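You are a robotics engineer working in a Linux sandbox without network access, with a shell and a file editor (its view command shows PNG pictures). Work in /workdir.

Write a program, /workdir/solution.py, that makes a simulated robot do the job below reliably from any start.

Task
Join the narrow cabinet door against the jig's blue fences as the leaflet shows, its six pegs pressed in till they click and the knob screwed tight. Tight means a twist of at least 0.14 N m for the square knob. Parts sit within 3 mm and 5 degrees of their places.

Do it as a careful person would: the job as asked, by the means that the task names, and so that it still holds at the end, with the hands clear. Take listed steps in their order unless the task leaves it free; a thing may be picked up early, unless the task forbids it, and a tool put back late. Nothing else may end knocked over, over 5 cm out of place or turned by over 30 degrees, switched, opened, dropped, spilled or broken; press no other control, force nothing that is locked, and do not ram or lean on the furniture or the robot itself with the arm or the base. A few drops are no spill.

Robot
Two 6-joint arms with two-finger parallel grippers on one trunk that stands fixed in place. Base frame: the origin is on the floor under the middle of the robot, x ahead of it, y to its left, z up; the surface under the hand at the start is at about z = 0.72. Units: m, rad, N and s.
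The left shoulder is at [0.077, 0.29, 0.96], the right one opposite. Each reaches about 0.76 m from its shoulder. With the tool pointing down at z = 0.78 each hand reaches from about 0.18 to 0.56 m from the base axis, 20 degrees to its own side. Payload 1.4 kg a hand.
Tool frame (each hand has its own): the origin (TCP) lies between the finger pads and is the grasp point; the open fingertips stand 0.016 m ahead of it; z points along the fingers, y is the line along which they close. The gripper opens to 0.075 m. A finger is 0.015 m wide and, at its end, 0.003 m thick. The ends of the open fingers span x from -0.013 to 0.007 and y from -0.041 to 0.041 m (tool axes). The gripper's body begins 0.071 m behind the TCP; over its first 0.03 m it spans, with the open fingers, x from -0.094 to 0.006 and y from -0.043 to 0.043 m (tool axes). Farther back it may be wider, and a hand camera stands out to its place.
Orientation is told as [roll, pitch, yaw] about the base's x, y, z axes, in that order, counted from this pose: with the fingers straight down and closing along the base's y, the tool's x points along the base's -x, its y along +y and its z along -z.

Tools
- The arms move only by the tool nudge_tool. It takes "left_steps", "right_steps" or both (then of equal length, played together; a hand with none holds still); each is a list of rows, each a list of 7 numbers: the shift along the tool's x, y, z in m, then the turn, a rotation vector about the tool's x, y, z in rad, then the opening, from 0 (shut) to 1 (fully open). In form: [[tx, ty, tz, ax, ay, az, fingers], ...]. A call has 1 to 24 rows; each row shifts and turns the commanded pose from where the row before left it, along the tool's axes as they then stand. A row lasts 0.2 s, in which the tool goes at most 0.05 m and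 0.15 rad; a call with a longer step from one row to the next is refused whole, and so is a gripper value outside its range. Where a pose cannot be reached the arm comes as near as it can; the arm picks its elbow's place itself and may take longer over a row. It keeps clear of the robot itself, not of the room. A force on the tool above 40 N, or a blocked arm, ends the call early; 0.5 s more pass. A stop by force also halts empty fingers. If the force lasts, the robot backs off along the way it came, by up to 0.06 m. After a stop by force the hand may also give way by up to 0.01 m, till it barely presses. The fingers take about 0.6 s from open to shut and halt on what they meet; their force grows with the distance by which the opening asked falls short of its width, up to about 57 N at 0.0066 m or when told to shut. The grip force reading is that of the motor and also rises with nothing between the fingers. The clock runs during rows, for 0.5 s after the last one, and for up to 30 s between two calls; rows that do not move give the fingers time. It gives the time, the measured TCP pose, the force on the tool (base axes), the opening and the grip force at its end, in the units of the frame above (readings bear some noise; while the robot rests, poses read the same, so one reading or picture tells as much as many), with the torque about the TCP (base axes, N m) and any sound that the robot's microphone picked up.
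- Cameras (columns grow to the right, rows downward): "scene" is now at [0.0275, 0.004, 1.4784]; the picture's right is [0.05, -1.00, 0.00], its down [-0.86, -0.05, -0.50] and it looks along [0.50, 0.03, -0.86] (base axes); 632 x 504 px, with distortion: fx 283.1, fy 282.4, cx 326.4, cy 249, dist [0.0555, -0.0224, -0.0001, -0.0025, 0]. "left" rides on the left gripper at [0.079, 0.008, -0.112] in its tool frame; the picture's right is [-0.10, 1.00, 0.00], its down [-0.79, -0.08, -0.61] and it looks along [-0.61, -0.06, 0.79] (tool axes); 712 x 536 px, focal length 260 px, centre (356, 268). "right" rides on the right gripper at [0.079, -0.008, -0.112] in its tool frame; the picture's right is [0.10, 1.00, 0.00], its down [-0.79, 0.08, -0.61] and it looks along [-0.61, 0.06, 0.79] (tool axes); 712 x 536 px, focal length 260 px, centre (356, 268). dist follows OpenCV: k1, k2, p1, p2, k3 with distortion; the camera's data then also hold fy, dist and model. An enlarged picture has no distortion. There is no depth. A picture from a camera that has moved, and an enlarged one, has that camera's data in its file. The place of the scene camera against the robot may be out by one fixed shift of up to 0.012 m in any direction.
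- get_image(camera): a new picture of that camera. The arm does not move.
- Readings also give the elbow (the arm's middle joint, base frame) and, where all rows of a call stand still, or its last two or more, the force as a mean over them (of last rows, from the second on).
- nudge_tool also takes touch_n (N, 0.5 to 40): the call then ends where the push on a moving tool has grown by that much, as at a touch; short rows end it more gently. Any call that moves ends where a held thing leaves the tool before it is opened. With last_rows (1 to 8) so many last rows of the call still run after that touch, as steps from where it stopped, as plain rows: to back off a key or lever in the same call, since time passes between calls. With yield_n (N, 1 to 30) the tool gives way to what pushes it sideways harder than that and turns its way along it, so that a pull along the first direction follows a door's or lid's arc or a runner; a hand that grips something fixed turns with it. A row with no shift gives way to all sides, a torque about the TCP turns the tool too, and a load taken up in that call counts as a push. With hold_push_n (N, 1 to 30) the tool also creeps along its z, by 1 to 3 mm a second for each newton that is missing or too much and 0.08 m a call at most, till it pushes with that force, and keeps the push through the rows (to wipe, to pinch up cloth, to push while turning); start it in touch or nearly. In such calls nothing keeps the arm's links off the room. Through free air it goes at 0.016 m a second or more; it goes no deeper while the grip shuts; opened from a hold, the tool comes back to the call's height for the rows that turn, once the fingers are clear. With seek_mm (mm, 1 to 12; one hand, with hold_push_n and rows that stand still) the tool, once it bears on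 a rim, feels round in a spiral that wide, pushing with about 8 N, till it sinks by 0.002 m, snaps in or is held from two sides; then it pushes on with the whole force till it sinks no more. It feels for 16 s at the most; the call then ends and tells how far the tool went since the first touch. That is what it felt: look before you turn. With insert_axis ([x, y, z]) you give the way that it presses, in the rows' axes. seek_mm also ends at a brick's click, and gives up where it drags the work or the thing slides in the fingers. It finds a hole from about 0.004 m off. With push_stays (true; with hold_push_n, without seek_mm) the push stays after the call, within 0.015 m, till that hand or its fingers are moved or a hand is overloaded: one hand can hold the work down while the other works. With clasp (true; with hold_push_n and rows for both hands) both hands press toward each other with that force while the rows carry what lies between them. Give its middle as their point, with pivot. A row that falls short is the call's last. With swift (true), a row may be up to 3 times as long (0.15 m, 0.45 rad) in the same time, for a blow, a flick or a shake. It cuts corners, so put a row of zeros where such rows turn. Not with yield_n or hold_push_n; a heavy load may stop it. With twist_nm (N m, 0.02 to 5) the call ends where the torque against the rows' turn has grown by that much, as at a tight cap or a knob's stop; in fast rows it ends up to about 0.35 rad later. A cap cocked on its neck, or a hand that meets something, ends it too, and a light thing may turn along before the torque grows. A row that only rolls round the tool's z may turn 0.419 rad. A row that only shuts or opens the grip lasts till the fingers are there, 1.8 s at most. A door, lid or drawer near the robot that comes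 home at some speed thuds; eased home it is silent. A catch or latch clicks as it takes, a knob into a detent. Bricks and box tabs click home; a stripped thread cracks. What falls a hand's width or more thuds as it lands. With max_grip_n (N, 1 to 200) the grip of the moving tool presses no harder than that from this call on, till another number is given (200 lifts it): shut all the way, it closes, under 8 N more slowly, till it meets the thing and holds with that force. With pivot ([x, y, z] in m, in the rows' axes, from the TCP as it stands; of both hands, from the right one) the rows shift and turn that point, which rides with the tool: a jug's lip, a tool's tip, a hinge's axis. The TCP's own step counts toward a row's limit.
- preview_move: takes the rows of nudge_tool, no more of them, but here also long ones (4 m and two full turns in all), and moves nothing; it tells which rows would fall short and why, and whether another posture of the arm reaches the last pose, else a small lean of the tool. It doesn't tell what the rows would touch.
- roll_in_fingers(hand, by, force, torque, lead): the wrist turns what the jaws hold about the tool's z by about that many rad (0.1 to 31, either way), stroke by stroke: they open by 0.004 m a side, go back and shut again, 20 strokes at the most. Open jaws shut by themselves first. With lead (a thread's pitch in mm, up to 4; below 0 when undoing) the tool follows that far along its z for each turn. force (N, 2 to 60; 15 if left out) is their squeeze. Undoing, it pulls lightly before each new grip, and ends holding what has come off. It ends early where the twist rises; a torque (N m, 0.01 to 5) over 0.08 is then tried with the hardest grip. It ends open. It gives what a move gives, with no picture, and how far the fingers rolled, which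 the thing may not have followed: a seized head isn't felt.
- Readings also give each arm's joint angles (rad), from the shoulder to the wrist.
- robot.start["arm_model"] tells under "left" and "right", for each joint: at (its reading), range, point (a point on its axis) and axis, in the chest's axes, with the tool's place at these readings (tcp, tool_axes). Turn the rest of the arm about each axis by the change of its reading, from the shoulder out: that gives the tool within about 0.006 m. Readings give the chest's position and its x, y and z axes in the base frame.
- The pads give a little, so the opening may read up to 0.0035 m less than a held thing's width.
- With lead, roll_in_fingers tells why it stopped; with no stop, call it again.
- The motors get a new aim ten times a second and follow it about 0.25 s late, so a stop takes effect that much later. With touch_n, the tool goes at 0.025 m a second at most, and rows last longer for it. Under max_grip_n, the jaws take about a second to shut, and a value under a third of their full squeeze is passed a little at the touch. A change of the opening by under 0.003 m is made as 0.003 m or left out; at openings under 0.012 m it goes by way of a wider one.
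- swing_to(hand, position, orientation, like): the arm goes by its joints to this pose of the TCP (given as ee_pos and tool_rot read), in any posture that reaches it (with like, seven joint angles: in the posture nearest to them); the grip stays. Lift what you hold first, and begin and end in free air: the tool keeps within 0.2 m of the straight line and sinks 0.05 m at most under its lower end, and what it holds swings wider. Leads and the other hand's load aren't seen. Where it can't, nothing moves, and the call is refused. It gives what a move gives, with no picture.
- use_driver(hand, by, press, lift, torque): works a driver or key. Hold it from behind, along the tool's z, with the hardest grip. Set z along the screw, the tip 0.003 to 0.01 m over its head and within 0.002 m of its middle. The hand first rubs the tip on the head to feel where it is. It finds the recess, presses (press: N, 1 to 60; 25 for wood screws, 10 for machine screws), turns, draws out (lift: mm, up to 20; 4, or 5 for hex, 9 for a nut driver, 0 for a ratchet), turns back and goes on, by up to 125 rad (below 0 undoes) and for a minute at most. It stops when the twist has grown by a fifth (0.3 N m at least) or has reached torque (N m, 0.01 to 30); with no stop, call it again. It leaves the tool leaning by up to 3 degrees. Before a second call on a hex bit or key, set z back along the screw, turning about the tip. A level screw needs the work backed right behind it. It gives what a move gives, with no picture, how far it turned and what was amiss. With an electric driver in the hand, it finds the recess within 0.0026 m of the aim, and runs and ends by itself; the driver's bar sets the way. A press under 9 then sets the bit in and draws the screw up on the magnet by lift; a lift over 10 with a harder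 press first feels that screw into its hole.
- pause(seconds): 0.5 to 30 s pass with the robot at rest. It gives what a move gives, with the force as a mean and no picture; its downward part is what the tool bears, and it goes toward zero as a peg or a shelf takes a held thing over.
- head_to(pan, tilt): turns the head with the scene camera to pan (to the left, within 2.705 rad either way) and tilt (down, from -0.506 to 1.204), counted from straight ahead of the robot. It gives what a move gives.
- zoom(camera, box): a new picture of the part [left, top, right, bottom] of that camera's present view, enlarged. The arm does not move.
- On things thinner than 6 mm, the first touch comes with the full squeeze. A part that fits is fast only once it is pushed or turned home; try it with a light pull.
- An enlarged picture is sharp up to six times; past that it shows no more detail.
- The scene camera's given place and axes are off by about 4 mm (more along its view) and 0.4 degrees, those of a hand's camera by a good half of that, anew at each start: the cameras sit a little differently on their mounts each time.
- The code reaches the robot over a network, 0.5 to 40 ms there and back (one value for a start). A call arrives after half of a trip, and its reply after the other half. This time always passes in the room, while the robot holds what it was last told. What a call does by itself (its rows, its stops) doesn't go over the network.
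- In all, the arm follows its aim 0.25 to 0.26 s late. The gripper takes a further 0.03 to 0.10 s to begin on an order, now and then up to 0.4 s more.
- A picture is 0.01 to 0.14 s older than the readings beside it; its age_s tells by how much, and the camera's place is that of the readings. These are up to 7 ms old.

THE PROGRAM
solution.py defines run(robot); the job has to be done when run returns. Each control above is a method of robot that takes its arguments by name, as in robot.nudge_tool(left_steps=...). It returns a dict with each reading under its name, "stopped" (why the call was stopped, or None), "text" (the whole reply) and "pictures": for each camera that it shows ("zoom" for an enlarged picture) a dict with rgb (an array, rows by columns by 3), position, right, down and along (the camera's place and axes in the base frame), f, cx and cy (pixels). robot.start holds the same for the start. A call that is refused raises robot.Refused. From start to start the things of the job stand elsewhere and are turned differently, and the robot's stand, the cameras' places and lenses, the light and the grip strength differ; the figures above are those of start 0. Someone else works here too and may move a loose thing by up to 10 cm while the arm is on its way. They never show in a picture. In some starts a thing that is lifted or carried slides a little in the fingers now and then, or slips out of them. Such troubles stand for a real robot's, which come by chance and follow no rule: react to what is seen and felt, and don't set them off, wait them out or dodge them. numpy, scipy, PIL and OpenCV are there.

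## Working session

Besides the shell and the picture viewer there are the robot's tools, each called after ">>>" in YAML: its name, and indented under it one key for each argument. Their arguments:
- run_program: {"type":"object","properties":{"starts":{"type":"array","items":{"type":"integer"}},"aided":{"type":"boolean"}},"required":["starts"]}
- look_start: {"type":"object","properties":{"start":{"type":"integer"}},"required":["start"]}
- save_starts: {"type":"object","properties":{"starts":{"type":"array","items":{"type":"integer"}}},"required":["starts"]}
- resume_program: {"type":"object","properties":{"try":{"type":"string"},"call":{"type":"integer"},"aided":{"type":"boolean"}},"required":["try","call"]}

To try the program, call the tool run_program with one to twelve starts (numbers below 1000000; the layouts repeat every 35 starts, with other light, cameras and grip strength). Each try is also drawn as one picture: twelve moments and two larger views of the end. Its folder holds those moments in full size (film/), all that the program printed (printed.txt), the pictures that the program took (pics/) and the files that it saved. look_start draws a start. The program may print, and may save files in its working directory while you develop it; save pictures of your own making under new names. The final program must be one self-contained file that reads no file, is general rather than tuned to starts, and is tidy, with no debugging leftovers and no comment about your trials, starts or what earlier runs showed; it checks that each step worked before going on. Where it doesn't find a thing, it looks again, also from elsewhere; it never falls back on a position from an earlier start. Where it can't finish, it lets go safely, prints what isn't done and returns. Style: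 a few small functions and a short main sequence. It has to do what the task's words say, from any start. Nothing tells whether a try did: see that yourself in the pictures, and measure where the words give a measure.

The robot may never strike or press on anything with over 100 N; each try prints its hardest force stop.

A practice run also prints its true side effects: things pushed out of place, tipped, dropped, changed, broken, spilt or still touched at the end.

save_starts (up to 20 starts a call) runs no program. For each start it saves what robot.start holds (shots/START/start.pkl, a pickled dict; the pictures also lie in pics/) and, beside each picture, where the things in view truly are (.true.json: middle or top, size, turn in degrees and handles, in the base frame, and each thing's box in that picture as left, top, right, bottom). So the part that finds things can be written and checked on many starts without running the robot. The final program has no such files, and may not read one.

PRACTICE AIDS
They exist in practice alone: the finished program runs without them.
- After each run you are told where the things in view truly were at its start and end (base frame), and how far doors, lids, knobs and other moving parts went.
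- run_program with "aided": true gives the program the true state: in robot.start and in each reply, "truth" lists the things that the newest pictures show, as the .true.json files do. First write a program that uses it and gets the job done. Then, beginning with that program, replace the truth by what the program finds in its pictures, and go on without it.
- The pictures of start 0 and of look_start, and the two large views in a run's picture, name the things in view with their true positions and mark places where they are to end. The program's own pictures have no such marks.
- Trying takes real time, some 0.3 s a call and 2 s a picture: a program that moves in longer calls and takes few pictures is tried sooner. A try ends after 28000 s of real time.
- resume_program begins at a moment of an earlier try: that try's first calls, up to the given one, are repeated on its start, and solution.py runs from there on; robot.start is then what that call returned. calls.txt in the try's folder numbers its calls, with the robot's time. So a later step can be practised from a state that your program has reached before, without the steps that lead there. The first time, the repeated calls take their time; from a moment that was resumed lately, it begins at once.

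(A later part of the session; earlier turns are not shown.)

```bash
cd /workdir && wc -l src/*.py && ls
```

```text
    95 src/00_head.py
   135 src/10_shapes.py
   207 src/20_fit.py
   328 src/30_find.py
   306 src/40_arm.py
   286 src/50_bench.py
   416 src/60_carry.py
   156 src/70_frame.py
    91 src/80_pegs.py
    79 src/85_knob.py
    42 src/89_work.py
    28 src/90_main.py
  2169 total
build.py
dev.py
dims.py
dims2.py
dump.py
ed.py
exp
holds.pkl
kin.py
layouts.pkl
layouts_old.pkl
lg.sh
lib0.py
mk_holds.py
mk_layouts.py
mk_real.py
mont.py
par.sh
pics
runs
shots
sim.py
sim2.sh
sm.sh
solution.py
src
src_ctx10
src_ctx7
start0
t2.py
t_all.py
t_edge.py
t_f.py
t_f2.py
t_f3.py
t_fall.py
t_find.py
t_fine.py
t_fine2.py
t_fine3.py
t_fine4.py
t_fing.py
t_fing2.py
t_fing3.py
t_g.py
t_hold.py
t_ik.py
t_ik2.py
t_ins.py
t_k.py
t_knob.py
t_m.py
t_model.py
t_panel.py
t_peg.py
t_pegs.py
t_pegs2.py
t_pg.py
t_pg2.py
t_rec.py
t_self.py
t_v.py
t_v2.py
t_v3.py
t_v4.py
t_views.py
tmp
why.py
```

```bash
cd /workdir && cat src/00_head.py src/10_shapes.py src/20_fit.py
```

```text
"""Join the narrow cabinet door on its jig: frame, six pegs, knob.

The head camera finds the things; the hand cameras, matched against edge models of the things, tell where the
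soft arms truly are.  Lengths are in m and angles in rad, except in the shapes, which are given in mm.
"""
import contextlib
import functools
import itertools
from collections import Counter, namedtuple

import cv2
import numpy as np
from scipy.linalg import block_diag
from scipy.ndimage import maximum_filter
from scipy.spatial import ConvexHull
from scipy.spatial.transform import Rotation

TABLE = 0.72
BOARD = TABLE + 0.012
DOOR_TOP = BOARD + 0.019
UP = np.array([0.0, 0.0, 1.0])
FINGERS_DOWN = np.diag([-1.0, 1.0, -1.0])
RANDOM = np.random.default_rng(0)
DEG = np.pi / 180


class Trouble(Exception):
    """A step did not work out."""


# ---------------------------------------------------------------- poses

def turn(vector):
    """The matrix of a rotation vector; like the other functions here, it takes one or many."""
    vector = np.asarray(vector, float)
    return Rotation.from_rotvec(vector.reshape(-1, 3)).as_matrix().reshape(*vector.shape, 3)


def pose(place=(0, 0, 0), axes=np.eye(3)):
    T = np.zeros((*np.broadcast_shapes(np.shape(place)[:-1], np.shape(axes)[:-2]), 4, 4))
    T[..., :3, :3], T[..., :3, 3], T[..., 3, 3] = axes, place, 1
    return T


def flat(x, y, z=0.0, yaw=0.0):
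    return pose((x, y, z), turn((0, 0, yaw)))


def on_side(height, angle=np.pi / 2):
    return pose((0, 0, height), turn((0, -angle, 0)))


def inverse(T):
    return np.linalg.inv(T)


def apply(T, points):
    origin = T[:3, 3] if T.ndim == 2 else T[..., None, :3, 3]
    return np.asarray(points, float) @ T[..., :3, :3].swapaxes(-1, -2) + origin


def shifted(T, by):
    return pose(T[..., :3, 3] + by, T[..., :3, :3])


def twisted(T, twist):
    """T shifted by twist[:3] and turned about its own origin by twist[3:], both in the outer axes."""
    return pose(T[..., :3, 3] + twist[..., :3], turn(twist[..., 3:]) @ T[..., :3, :3])


def twist_to(start, end):
    change = end[..., :3, :3] @ start[..., :3, :3].swapaxes(-1, -2)
    vector = Rotation.from_matrix(change.reshape(-1, 3, 3)).as_rotvec().reshape(change.shape[:-1])
    return np.concatenate([end[..., :3, 3] - start[..., :3, 3], vector], -1)


def heading(T):
    return np.arctan2(T[..., 1, 0], T[..., 0, 0])


def lies_flat(T):
    return T[2, 2] > 0.9995


def wrap(angle, period=2 * np.pi):
    return (angle + period / 2) % period - period / 2


def norm(v):
    return np.linalg.norm(v, axis=-1)


def tool_axes(yaw, tilt, roll=0.0):
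    """Fingers down, rolled about themselves, pointed ahead by tilt (the camera sinks) and turned to yaw."""
    return turn((0, 0, yaw)) @ turn((0, -tilt, 0)) @ turn((0, 0, roll)) @ FINGERS_DOWN

# ---------------------------------------------------------------- shapes

def box(x0, x1, y0, y1, z0, z1):
    return np.array(list(itertools.product((x0, x1), (y0, y1), (z0, z1))), float)


def slab(half_x, half_y, z0, z1):
    return box(-half_x, half_x, -half_y, half_y, z0, z1)


def ring(radius, z, x=0.0, y=0.0, corners=16):
    a = np.linspace(0, 2 * np.pi, corners + 1)
    return np.c_[x + radius * np.cos(a), y + radius * np.sin(a), np.full(len(a), z)]


def lathe(*profile):
    return np.vstack([ring(radius, z, corners=20)[1:] for radius, z in profile])


class Shape:
    """Convex solids and lines drawn on them, with points along every edge that a picture may show."""

    def __init__(self, solids, lines=(), holes=(), step=2.0, floor=-np.inf):
        self.planes, self.holes, edges = [], np.reshape(holes, (-1, 3)) / 1000, []
        for corners in solids:
            hull = ConvexHull(corners)
            self.planes.append(np.unique(hull.equations.round(5), axis=0) * (1, 1, 1, 0.001))
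            faces = hull.equations[:, :3]
            for i, k in itertools.product(range(len(faces)), range(3)):
                j = hull.neighbors[i, k]
                if j > i and faces[i] @ faces[j] < 0.9995:
                    edges.append((*corners[np.delete(hull.simplices[i], k)], faces[i], faces[j]))
        for line in [*lines, *(ring(3.3, z, x, y) for x, y, z in holes)]:
            edges += [(a, b, UP, -UP) for a, b in zip(line, line[1:])]
        samples = []
        for a, b, one, other in edges:
            count = max(1, round(norm(b - a) / step))
            samples += [((a + (b - a) * (k + 0.5) / count) / 1000, (b - a) / norm(b - a), one, other) for k in range(count)]
        samples = np.array(samples)
        self.skin = samples[np.unique((samples[:, 0] * 500 / step).round(), axis=0, return_index=True)[1], 0]
        self.points, self.tangents, self.one, self.other = samples[samples[:, 0, 2] > floor].transpose(1, 0, 2)
        self.gaps = step / 1000 / (np.arange(len(self.points)) * 0.618034 % 1 + 0.001)
        self.creases = (self.one * self.other).sum(1) < 0.85
        self.solids = [corners / 1000 for corners in solids]
        self.radius = norm(self.points).max()
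        corners = np.vstack([self.points, *self.solids])
        self.bounds = corners.min(0), corners.max(0)

    def outline(self, eye):
        """Which points lie on a crease or on the silhouette, seen from the eye."""
        rays = eye - self.points
        one, other = (rays * self.one).sum(1) > 0, (rays * self.other).sum(1) > 0
        return (one != other) | (self.creases & one)

    def hides(self, points, eye):
        hidden = np.zeros(len(points), bool)
        for planes in self.planes:
            near = points @ planes[:, :3].T + planes[:, 3] + 2e-4
            rise = planes[:, :3] @ eye + planes[:, 3] + 2e-4 - near
            t = -near / np.where(np.abs(rise) < 1e-12, 1e-12, rise)
            hidden |= np.where(rise < 0, t, 0).max(1).clip(0) < np.where(rise >= 0, t, 1).min(1).clip(max=1)
        return hidden

    def distance(self, points):
        """A lower bound on how far the points are from the shape; below zero inside."""
        return np.min([(points @ planes[:, :3].T + planes[:, 3]).max(-1) for planes in self.planes], 0)


RAIL_SOLIDS = [slab(23, 20, 0, 19), np.vstack([slab(41.5, 14, 6.2, 12.8), slab(45.2, 10.4, 7.6, 11.4)])]
RAIL_HOLES = [ring(3.3, 12.8, x) for x in (-35, 35)]
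LEANING = pose(axes=turn((0, 27 * DEG, 0)))
LEAFLET_LINES = [apply(LEANING, [(0, y, 10), (0, y, 271)]) for y in range(-200, 201, 100)] + [
    apply(LEANING, [(0, -200, z), (0, 200, z)]) for z in (10, 97, 184)]
SHAPES = {
    "leaflet": Shape([apply(LEANING, box(0, 1, -211, 211, 0, 297))], LEAFLET_LINES, step=8),
    "jig": Shape([box(-165, 20, -350, 24, 0, 12), box(0, 20, -350, 24, 12, 24.3), box(-165, 0, 0, 24, 12, 24.3)],
                 [ring(4, 24.3, x, y) for x, y in ((11, 13), (11, -165), (11, -335), (-144.5, 13))], step=4),
    "stile": Shape([slab(21, 165, 0, 19)], holes=[(-9, y, 19) for y in (-145, 0, 145)], step=3, floor=0),
    "rail": Shape(RAIL_SOLIDS, RAIL_HOLES, floor=0),
    "knob rail": Shape(RAIL_SOLIDS + [lathe((2.4, 19), (2.4, 29.8), (1.4, 31.2))], RAIL_HOLES, floor=0),
    "panel": Shape([slab(22.5, 52, 0, 9), np.vstack([slab(27, 52, 6.3, 12.7), slab(29, 50, 7.8, 11.3)]),
                    np.vstack([slab(19, 47.6, 12.7, 12.7), slab(11.6, 39.7, 18.7, 19)])], floor=0),
    "knob": Shape([np.vstack([slab(14.9, 13.7, 16.8, 23.9), slab(13.7, 14.9, 16.8, 23.9), slab(13.7, 13.7, 15.6, 25.1)]),
                   lathe((10.1, 0), (10.1, 2.1), (5.7, 5.3)), lathe((5.7, 5.3), (5.7, 15.6))], step=1.5),
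    "holder": Shape([slab(45, 66, 0, 18)], holes=[(x, y, 18) for x in (-25, 25) for y in (-46, 0, 46)], step=3, floor=0),
    "peg": Shape([lathe((7, -5), (7, 3.3), (6.2, 4.4), (3, 5)), lathe((1.7, -17), (3, -14.6), (3, -5))], step=1),
}


class Thing:
    def __init__(self, kind, T, shape=None):
        self.kind, self.pose, self.shape = kind, T, shape or SHAPES[kind]
        self.match = 0.0

    @property
    def place(self):
        return self.pose[:3, 3]


def clearance(poses, points, room, things):
    """For each pose, the least gap between the points that ride on it and the things; up to 3 cm."""
    gaps = np.full(len(poses), 0.03)
    for thing in things:
        relative = inverse(thing.pose) @ poses
        near = np.flatnonzero(thing.shape.distance(relative[:, :3, 3]) < norm(points).max() + 0.06)
        spots = apply(relative[near], points)
        rooms = np.broadcast_to(room, spots.shape[:2])
        low, high = thing.shape.bounds
        rows, columns = np.nonzero(np.maximum(low - spots, spots - high).max(-1) - rooms < 0.03)
        np.minimum.at(gaps, near[rows], thing.shape.distance(spots[rows, columns]) - rooms[rows, columns])
    return gaps


def block(kind, *bounds):
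    return Thing(kind, np.eye(4), Shape([box(*np.multiply(bounds, 1000))], step=500))


TABLE_TOP = block("table", -1, 2, -2, 2, 0, TABLE)
FINGER = Shape([np.vstack([box(-6, 6.5, -0.5, 3.8, 16.5, 16.5), box(-24, 7, -0.5, 7, -6, -6)]),
                np.vstack([box(-24, 7, -0.5, 7, -6, -6), box(-75, 8, -0.5, 30, -62, -62)])])
TIP_OUTLINE = np.array([(6.1, 43.3, -6), (5.5, 40.7, 14.6), (5.5, 39.6, 16), (5.5, 37.5, 14.9), (-5.2, 37.5, 14.5),
                        (-23.2, 37.5, -6)])
OPEN_TIPS = Shape([], [TIP_OUTLINE, TIP_OUTLINE * (1, -1, 1)], step=0.6)
TRUNK = Thing("trunk", np.eye(4), Shape([box(-100, 152, -500, 500, 900, 930)], step=100))
LEAFLET_STAND = Shape([np.array([(x, y, z) for x, z in ((0, 0), (135, 265), (200, 0)) for y in (-211.0, 211.0)])], step=100)
PALM = Shape([box(-96, 9, -62, 62, -200, -56)])


def gripper_things(tool, width):
    """The fingers and the palm, as things that hide others."""
    mirror = np.diag([1.0, -1, 1, 1])
    return [Thing("palm", tool, PALM)] + [Thing("finger", tool @ side @ pose((0, width / 2, 0)), FINGER)
                                          for side in (np.eye(4), mirror)]


# ---------------------------------------------------------------- matching shapes to pictures

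GLARE = np.log(200 + 40)


def facing_of(normals):
    return np.round(np.arctan2(normals[..., 1], normals[..., 0]) * 8 / np.pi).astype(int) % 8


def gradients(tone):
    """The slope of the colour that changes most, and for eight directions whether it faces about that way."""
    dx, dy = (cv2.Sobel(tone, cv2.CV_32F, *order) / 8 for order in ((1, 0), (0, 1)))
    channel = (dx ** 2 + dy ** 2).argmax(2)[..., None]
    dx, dy = (np.take_along_axis(d, channel, 2)[..., 0] for d in (dx, dy))
    angle = np.arctan2(dy, dx)
    return dx, dy, [np.abs(wrap(angle - k * np.pi / 8, np.pi)) < 0.36 for k in range(8)]


class Picture:
    def __init__(self, data):
        self.rgb, self.f, self.centre = data["rgb"], data["f"], np.array([data["cx"], data["cy"]])
        self.size = np.array(self.rgb.shape[1::-1])
        self.told = pose(data["position"],
                         Rotation.from_matrix(np.c_[data["right"], data["down"], data["along"]]).as_matrix())
        self.tone = cv2.GaussianBlur(np.log(self.rgb.astype(np.float32) + 40), (0, 0), 0.9)

    def distances(self):
        """For each of eight directions, how many pixels it is to the next edge that faces about that way."""
        dx, dy, facing = gradients(self.tone)
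        edges = cv2.Canny(np.int16(dx * 8000), np.int16(dy * 8000), 120, 240, L2gradient=True) > 0
        return np.array([cv2.distanceTransform(np.uint8(~(edges & way)), cv2.DIST_L2, 3) for way in facing])

    def pixels(self, camera, points):
        seen = apply(inverse(camera), points)
        return seen[..., :2] / seen[..., 2:].clip(0.005) * self.f + self.centre

    def within(self, pixels, margin=3):
        return ((pixels > margin) & (pixels < self.size - 1 - margin)).all(-1)

    def find_edges(self, pixels, normals, reach):
        """How far along its normal each pixel lies from the likeliest edge, how strong that is, and if glare may hide it."""
        steps = np.arange(-reach - 2.0, reach + 3)
        line = pixels[:, None] + normals[:, None] * steps[:, None]
        along = normals[:, None, ::-1] * (1, -1)
        profile = sum(cv2.remap(self.tone, (line + along * k).astype(np.float32), None, cv2.INTER_LINEAR,
                                borderMode=cv2.BORDER_REPLICATE) for k in (-1.5, 0, 1.5)) / 3
        slope = norm(profile[:, 2:] - profile[:, :-2]) / 2
        before, here, after = slope[:, :-2], slope[:, 1:-1], slope[:, 2:]
        merit = np.sqrt(here) * (here > before) * (here >= after) * np.exp(-0.8 * (steps[2:-2] / reach) ** 2)
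        best = np.arange(len(pixels)), merit.argmax(1)
        bend = np.minimum(before[best] - 2 * here[best] + after[best], -1e-9)
        offset = steps[2:-2][best[1]] + ((before[best] - after[best]) / bend / 2).clip(-1, 1)
        return offset, here[best] * (merit[best] > 0), profile[:, np.abs(steps) < 2].min((1, 2)) > GLARE


def spread(*sigmas):
    """A square root of a twist's covariance, without the directions that are fixed."""
    return np.diag(sigmas)[:, np.array(sigmas) > 0]


def sliding(shift, angle):
    return spread(shift, shift, 0, 0, 0, angle)


def tumbling(thing, shift):
    """A spread in all six ways, each of which moves the thing's corners by about this much."""
    half = np.ptp(thing.shape.bounds, axis=0) / 2
    return block_diag(shift * np.eye(3), thing.pose[:3, :3] * shift / np.sqrt(half @ half - half ** 2))


FIXED = np.zeros((6, 0))


class Fit:
    """Moves a camera and some things, each within its spread, till their edges lie on those in the pictures.

    The camera sits at `mount` on a carrier; `loose` pairs things with spreads; `cover` only hides edges.  The
    things of the `group` may besides move as one, within the spread `play`.
    """

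    def __init__(self, pictures, carrier, mount, doubt, loose, cover=(), group=(), play=FIXED):
        self.pictures, self.mount, self.cover, self.group = pictures, mount, list(cover), list(group)
        self.things = [thing for thing, _ in loose]
        self.starts = [carrier] + [thing.pose for thing in self.things]
        roots = block_diag(doubt, play, *[root for _, root in loose])
        doubt, self.play, *roots = roots.reshape(len(loose) + 2, 6, -1)
        self.roots = [doubt] + [root + self.shared(thing) for root, thing in zip(roots, self.things)]
        self.guess = np.zeros(doubt.shape[1])
        self.information = np.eye(doubt.shape[1])
        self.matches, self.overall, self.contrast = [0.0] * len(self.things), 0.0, 0.0

    def shared(self, thing):
        """The spread that the thing has from its group."""
        if thing not in self.group:
            return 0.0
        lever = thing.place - np.mean([member.place for member in self.group], 0)
        return np.vstack([self.play[:3] + np.cross(self.play[3:].T, lever).T, self.play[3:]])

    def poses(self):
        return [twisted(T, root @ self.guess) for T, root in zip(self.starts, self.roots)]

    def move_group(self):
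        for thing, T in [(thing, twisted(thing.pose, self.shared(thing) @ self.guess)) for thing in self.group]:
            thing.pose = T

    def visible(self):
        carrier, *poses = self.poses()
        eye = (carrier @ self.mount)[:3, 3]
        blockers = [(t.shape, T) for t, T in zip(self.things, poses)] + [(t.shape, t.pose) for t in self.cover]
        result = []
        for thing, T in zip(self.things, poses):
            chosen = np.flatnonzero(thing.shape.outline(apply(inverse(T), eye)))
            sight = (T[:3, 3] - eye) / norm(T[:3, 3] - eye)
            for shape, at in blockers:
                if norm(np.cross(at[:3, 3] - eye, sight)) < shape.radius + 2 * thing.shape.radius:
                    back = inverse(at)
                    chosen = chosen[~shape.hides(apply(back @ T, thing.shape.points[chosen]), apply(back, eye))]
            result.append(chosen)
        return result

    def project(self, picture, visible):
        """Pixels, normals, sizes of a mm in pixels, owners and derivatives by the guess of the edge points."""
        carrier, *poses = self.poses()
        camera, parts = carrier @ self.mount, []
        for k, (thing, T, chosen) in enumerate(zip(self.things, poses, visible)):
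            points = apply(T, thing.shape.points[chosen])
            seen = apply(inverse(camera), points)
            depth = seen[:, 2:].clip(0.005)
            by_place = (camera[:3, :2].T - (seen[:, :2] / depth)[..., None] * camera[:3, 2]) * (picture.f / depth)[..., None]
            tangents = np.einsum("nij,nj->ni", by_place, thing.shape.tangents[chosen] @ T[:3, :3].T)
            slope = 0
            for index, origin, sign in ((0, carrier, -1), (k + 1, T, 1)):
                by_turn = np.cross((points - origin[:3, 3])[:, None], by_place)
                slope = slope + sign * np.concatenate([by_place, by_turn], 2) @ self.roots[index]
            pixels = picture.pixels(camera, points)
            keep = picture.within(pixels) & (seen[:, 2] > 0.02) & (norm(tangents) * thing.shape.gaps[chosen] > 3)
            normals = tangents[:, ::-1] * (1, -1) / norm(tangents).clip(1e-9)[:, None]
            parts.append([a[keep] for a in (pixels, normals, picture.f / depth[:, 0] / 1000, np.full(len(keep), k), slope)])
        return [np.concatenate(column) for column in zip(*parts)]

    def search(self, tries=1000):
        """Annealed random search over the whole spread, in the first picture."""
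        picture = self.pictures[0]
        pixels, normals, _, owner, slope = self.project(picture, self.visible())
        if len(pixels) < 10:
            return self
        share = np.bincount(owner)[owner] ** -0.5
        some = RANDOM.choice(len(pixels), min(300, len(pixels)), replace=False, p=share / share.sum())
        pixels, normals, slope = pixels[some], normals[some], slope[some]
        facing, distances = facing_of(normals), picture.distances
        across = np.einsum("ni,nik->nk", normals, slope)
        stiffness = across.T @ across / len(across)
        guesses = RANDOM.normal(size=(tries, len(self.guess))) * 1.3
        guesses[0] = self.guess
        for blur in np.geomspace(max(3.0, np.trace(stiffness) ** 0.5 / 2.5), 2, 9):
            moved = pixels + ((guesses - self.guess) @ slope.reshape(-1, len(self.guess)).T).reshape(tries, -1, 2)
            column, row = moved.clip(0, picture.size - 1).round().astype(int).transpose(2, 0, 1)
            closeness = np.exp(-0.5 * (distances[facing, row, column] / blur) ** 2).mean(1)
            score = 70 * closeness - 0.5 * (guesses ** 2).sum(1)
            best = guesses[score.argmax()]
            odds = np.exp((score - score.max()) / 2.5)
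            step = np.linalg.cholesky(np.linalg.inv(4 * np.eye(len(best)) + 1.5 * stiffness / blur ** 2))
            guesses = guesses[RANDOM.choice(tries, tries, p=odds / odds.sum())] + RANDOM.normal(size=guesses.shape) @ step.T
            guesses[0] = best
        self.guess = best
        return self

    def refine(self, reaches=(7, 5, 4, 3, 3)):
        """Robust least squares on the nearest edges; also tells how much of each thing lies on an edge."""
        for count, reach in enumerate(reaches):
            if count % 2 == 0:
                visible = self.visible()
            rows = []
            for picture in self.pictures:
                pixels, normals, scale, owner, slope = self.project(picture, visible)
                if len(pixels):
                    rows.append((*picture.find_edges(pixels, normals, reach), np.hypot(0.5, 0.15 * scale), owner,
                                 np.einsum("ni,nik->nk", normals, slope)))
            if not rows:
                return self
            offset, strength, glare, noise, owner, slope = (np.concatenate(column) for column in zip(*rows))
            trust = ((strength - 0.012) / 0.025).clip(0, 1)
            change = np.zeros_like(self.guess)
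            for _ in range(4):
                miss = offset - slope @ change
                weight = trust / (noise ** 2 + miss ** 2 * (3 / reach) ** 2) / 6
                self.information = np.eye(len(change)) + slope.T @ (slope * weight[:, None])
                change = np.linalg.solve(self.information, slope.T @ (weight * offset) - self.guess)
            self.guess = self.guess + change
        on_edge = (strength > 0.018) & (np.abs(offset - slope @ change) < 2 * noise)
        due = np.where(glare & ~on_edge, 0.3, 1)
        self.matches = [on_edge[owner == k].sum() / max(20, due[owner == k].sum()) for k in range(len(self.things))]
        self.overall, self.contrast = on_edge.sum() / max(60, due.sum()), np.median(strength)
        return self

    def keep(self):
        """Gives the things their fitted poses and returns the carrier's."""
        carrier, *poses = self.poses()
        for thing, T, match in zip(self.things, poses, self.matches):
            thing.pose, thing.match = T, match
        return carrier

    def kept(self):
        self.keep()
        return self.things[0]
```

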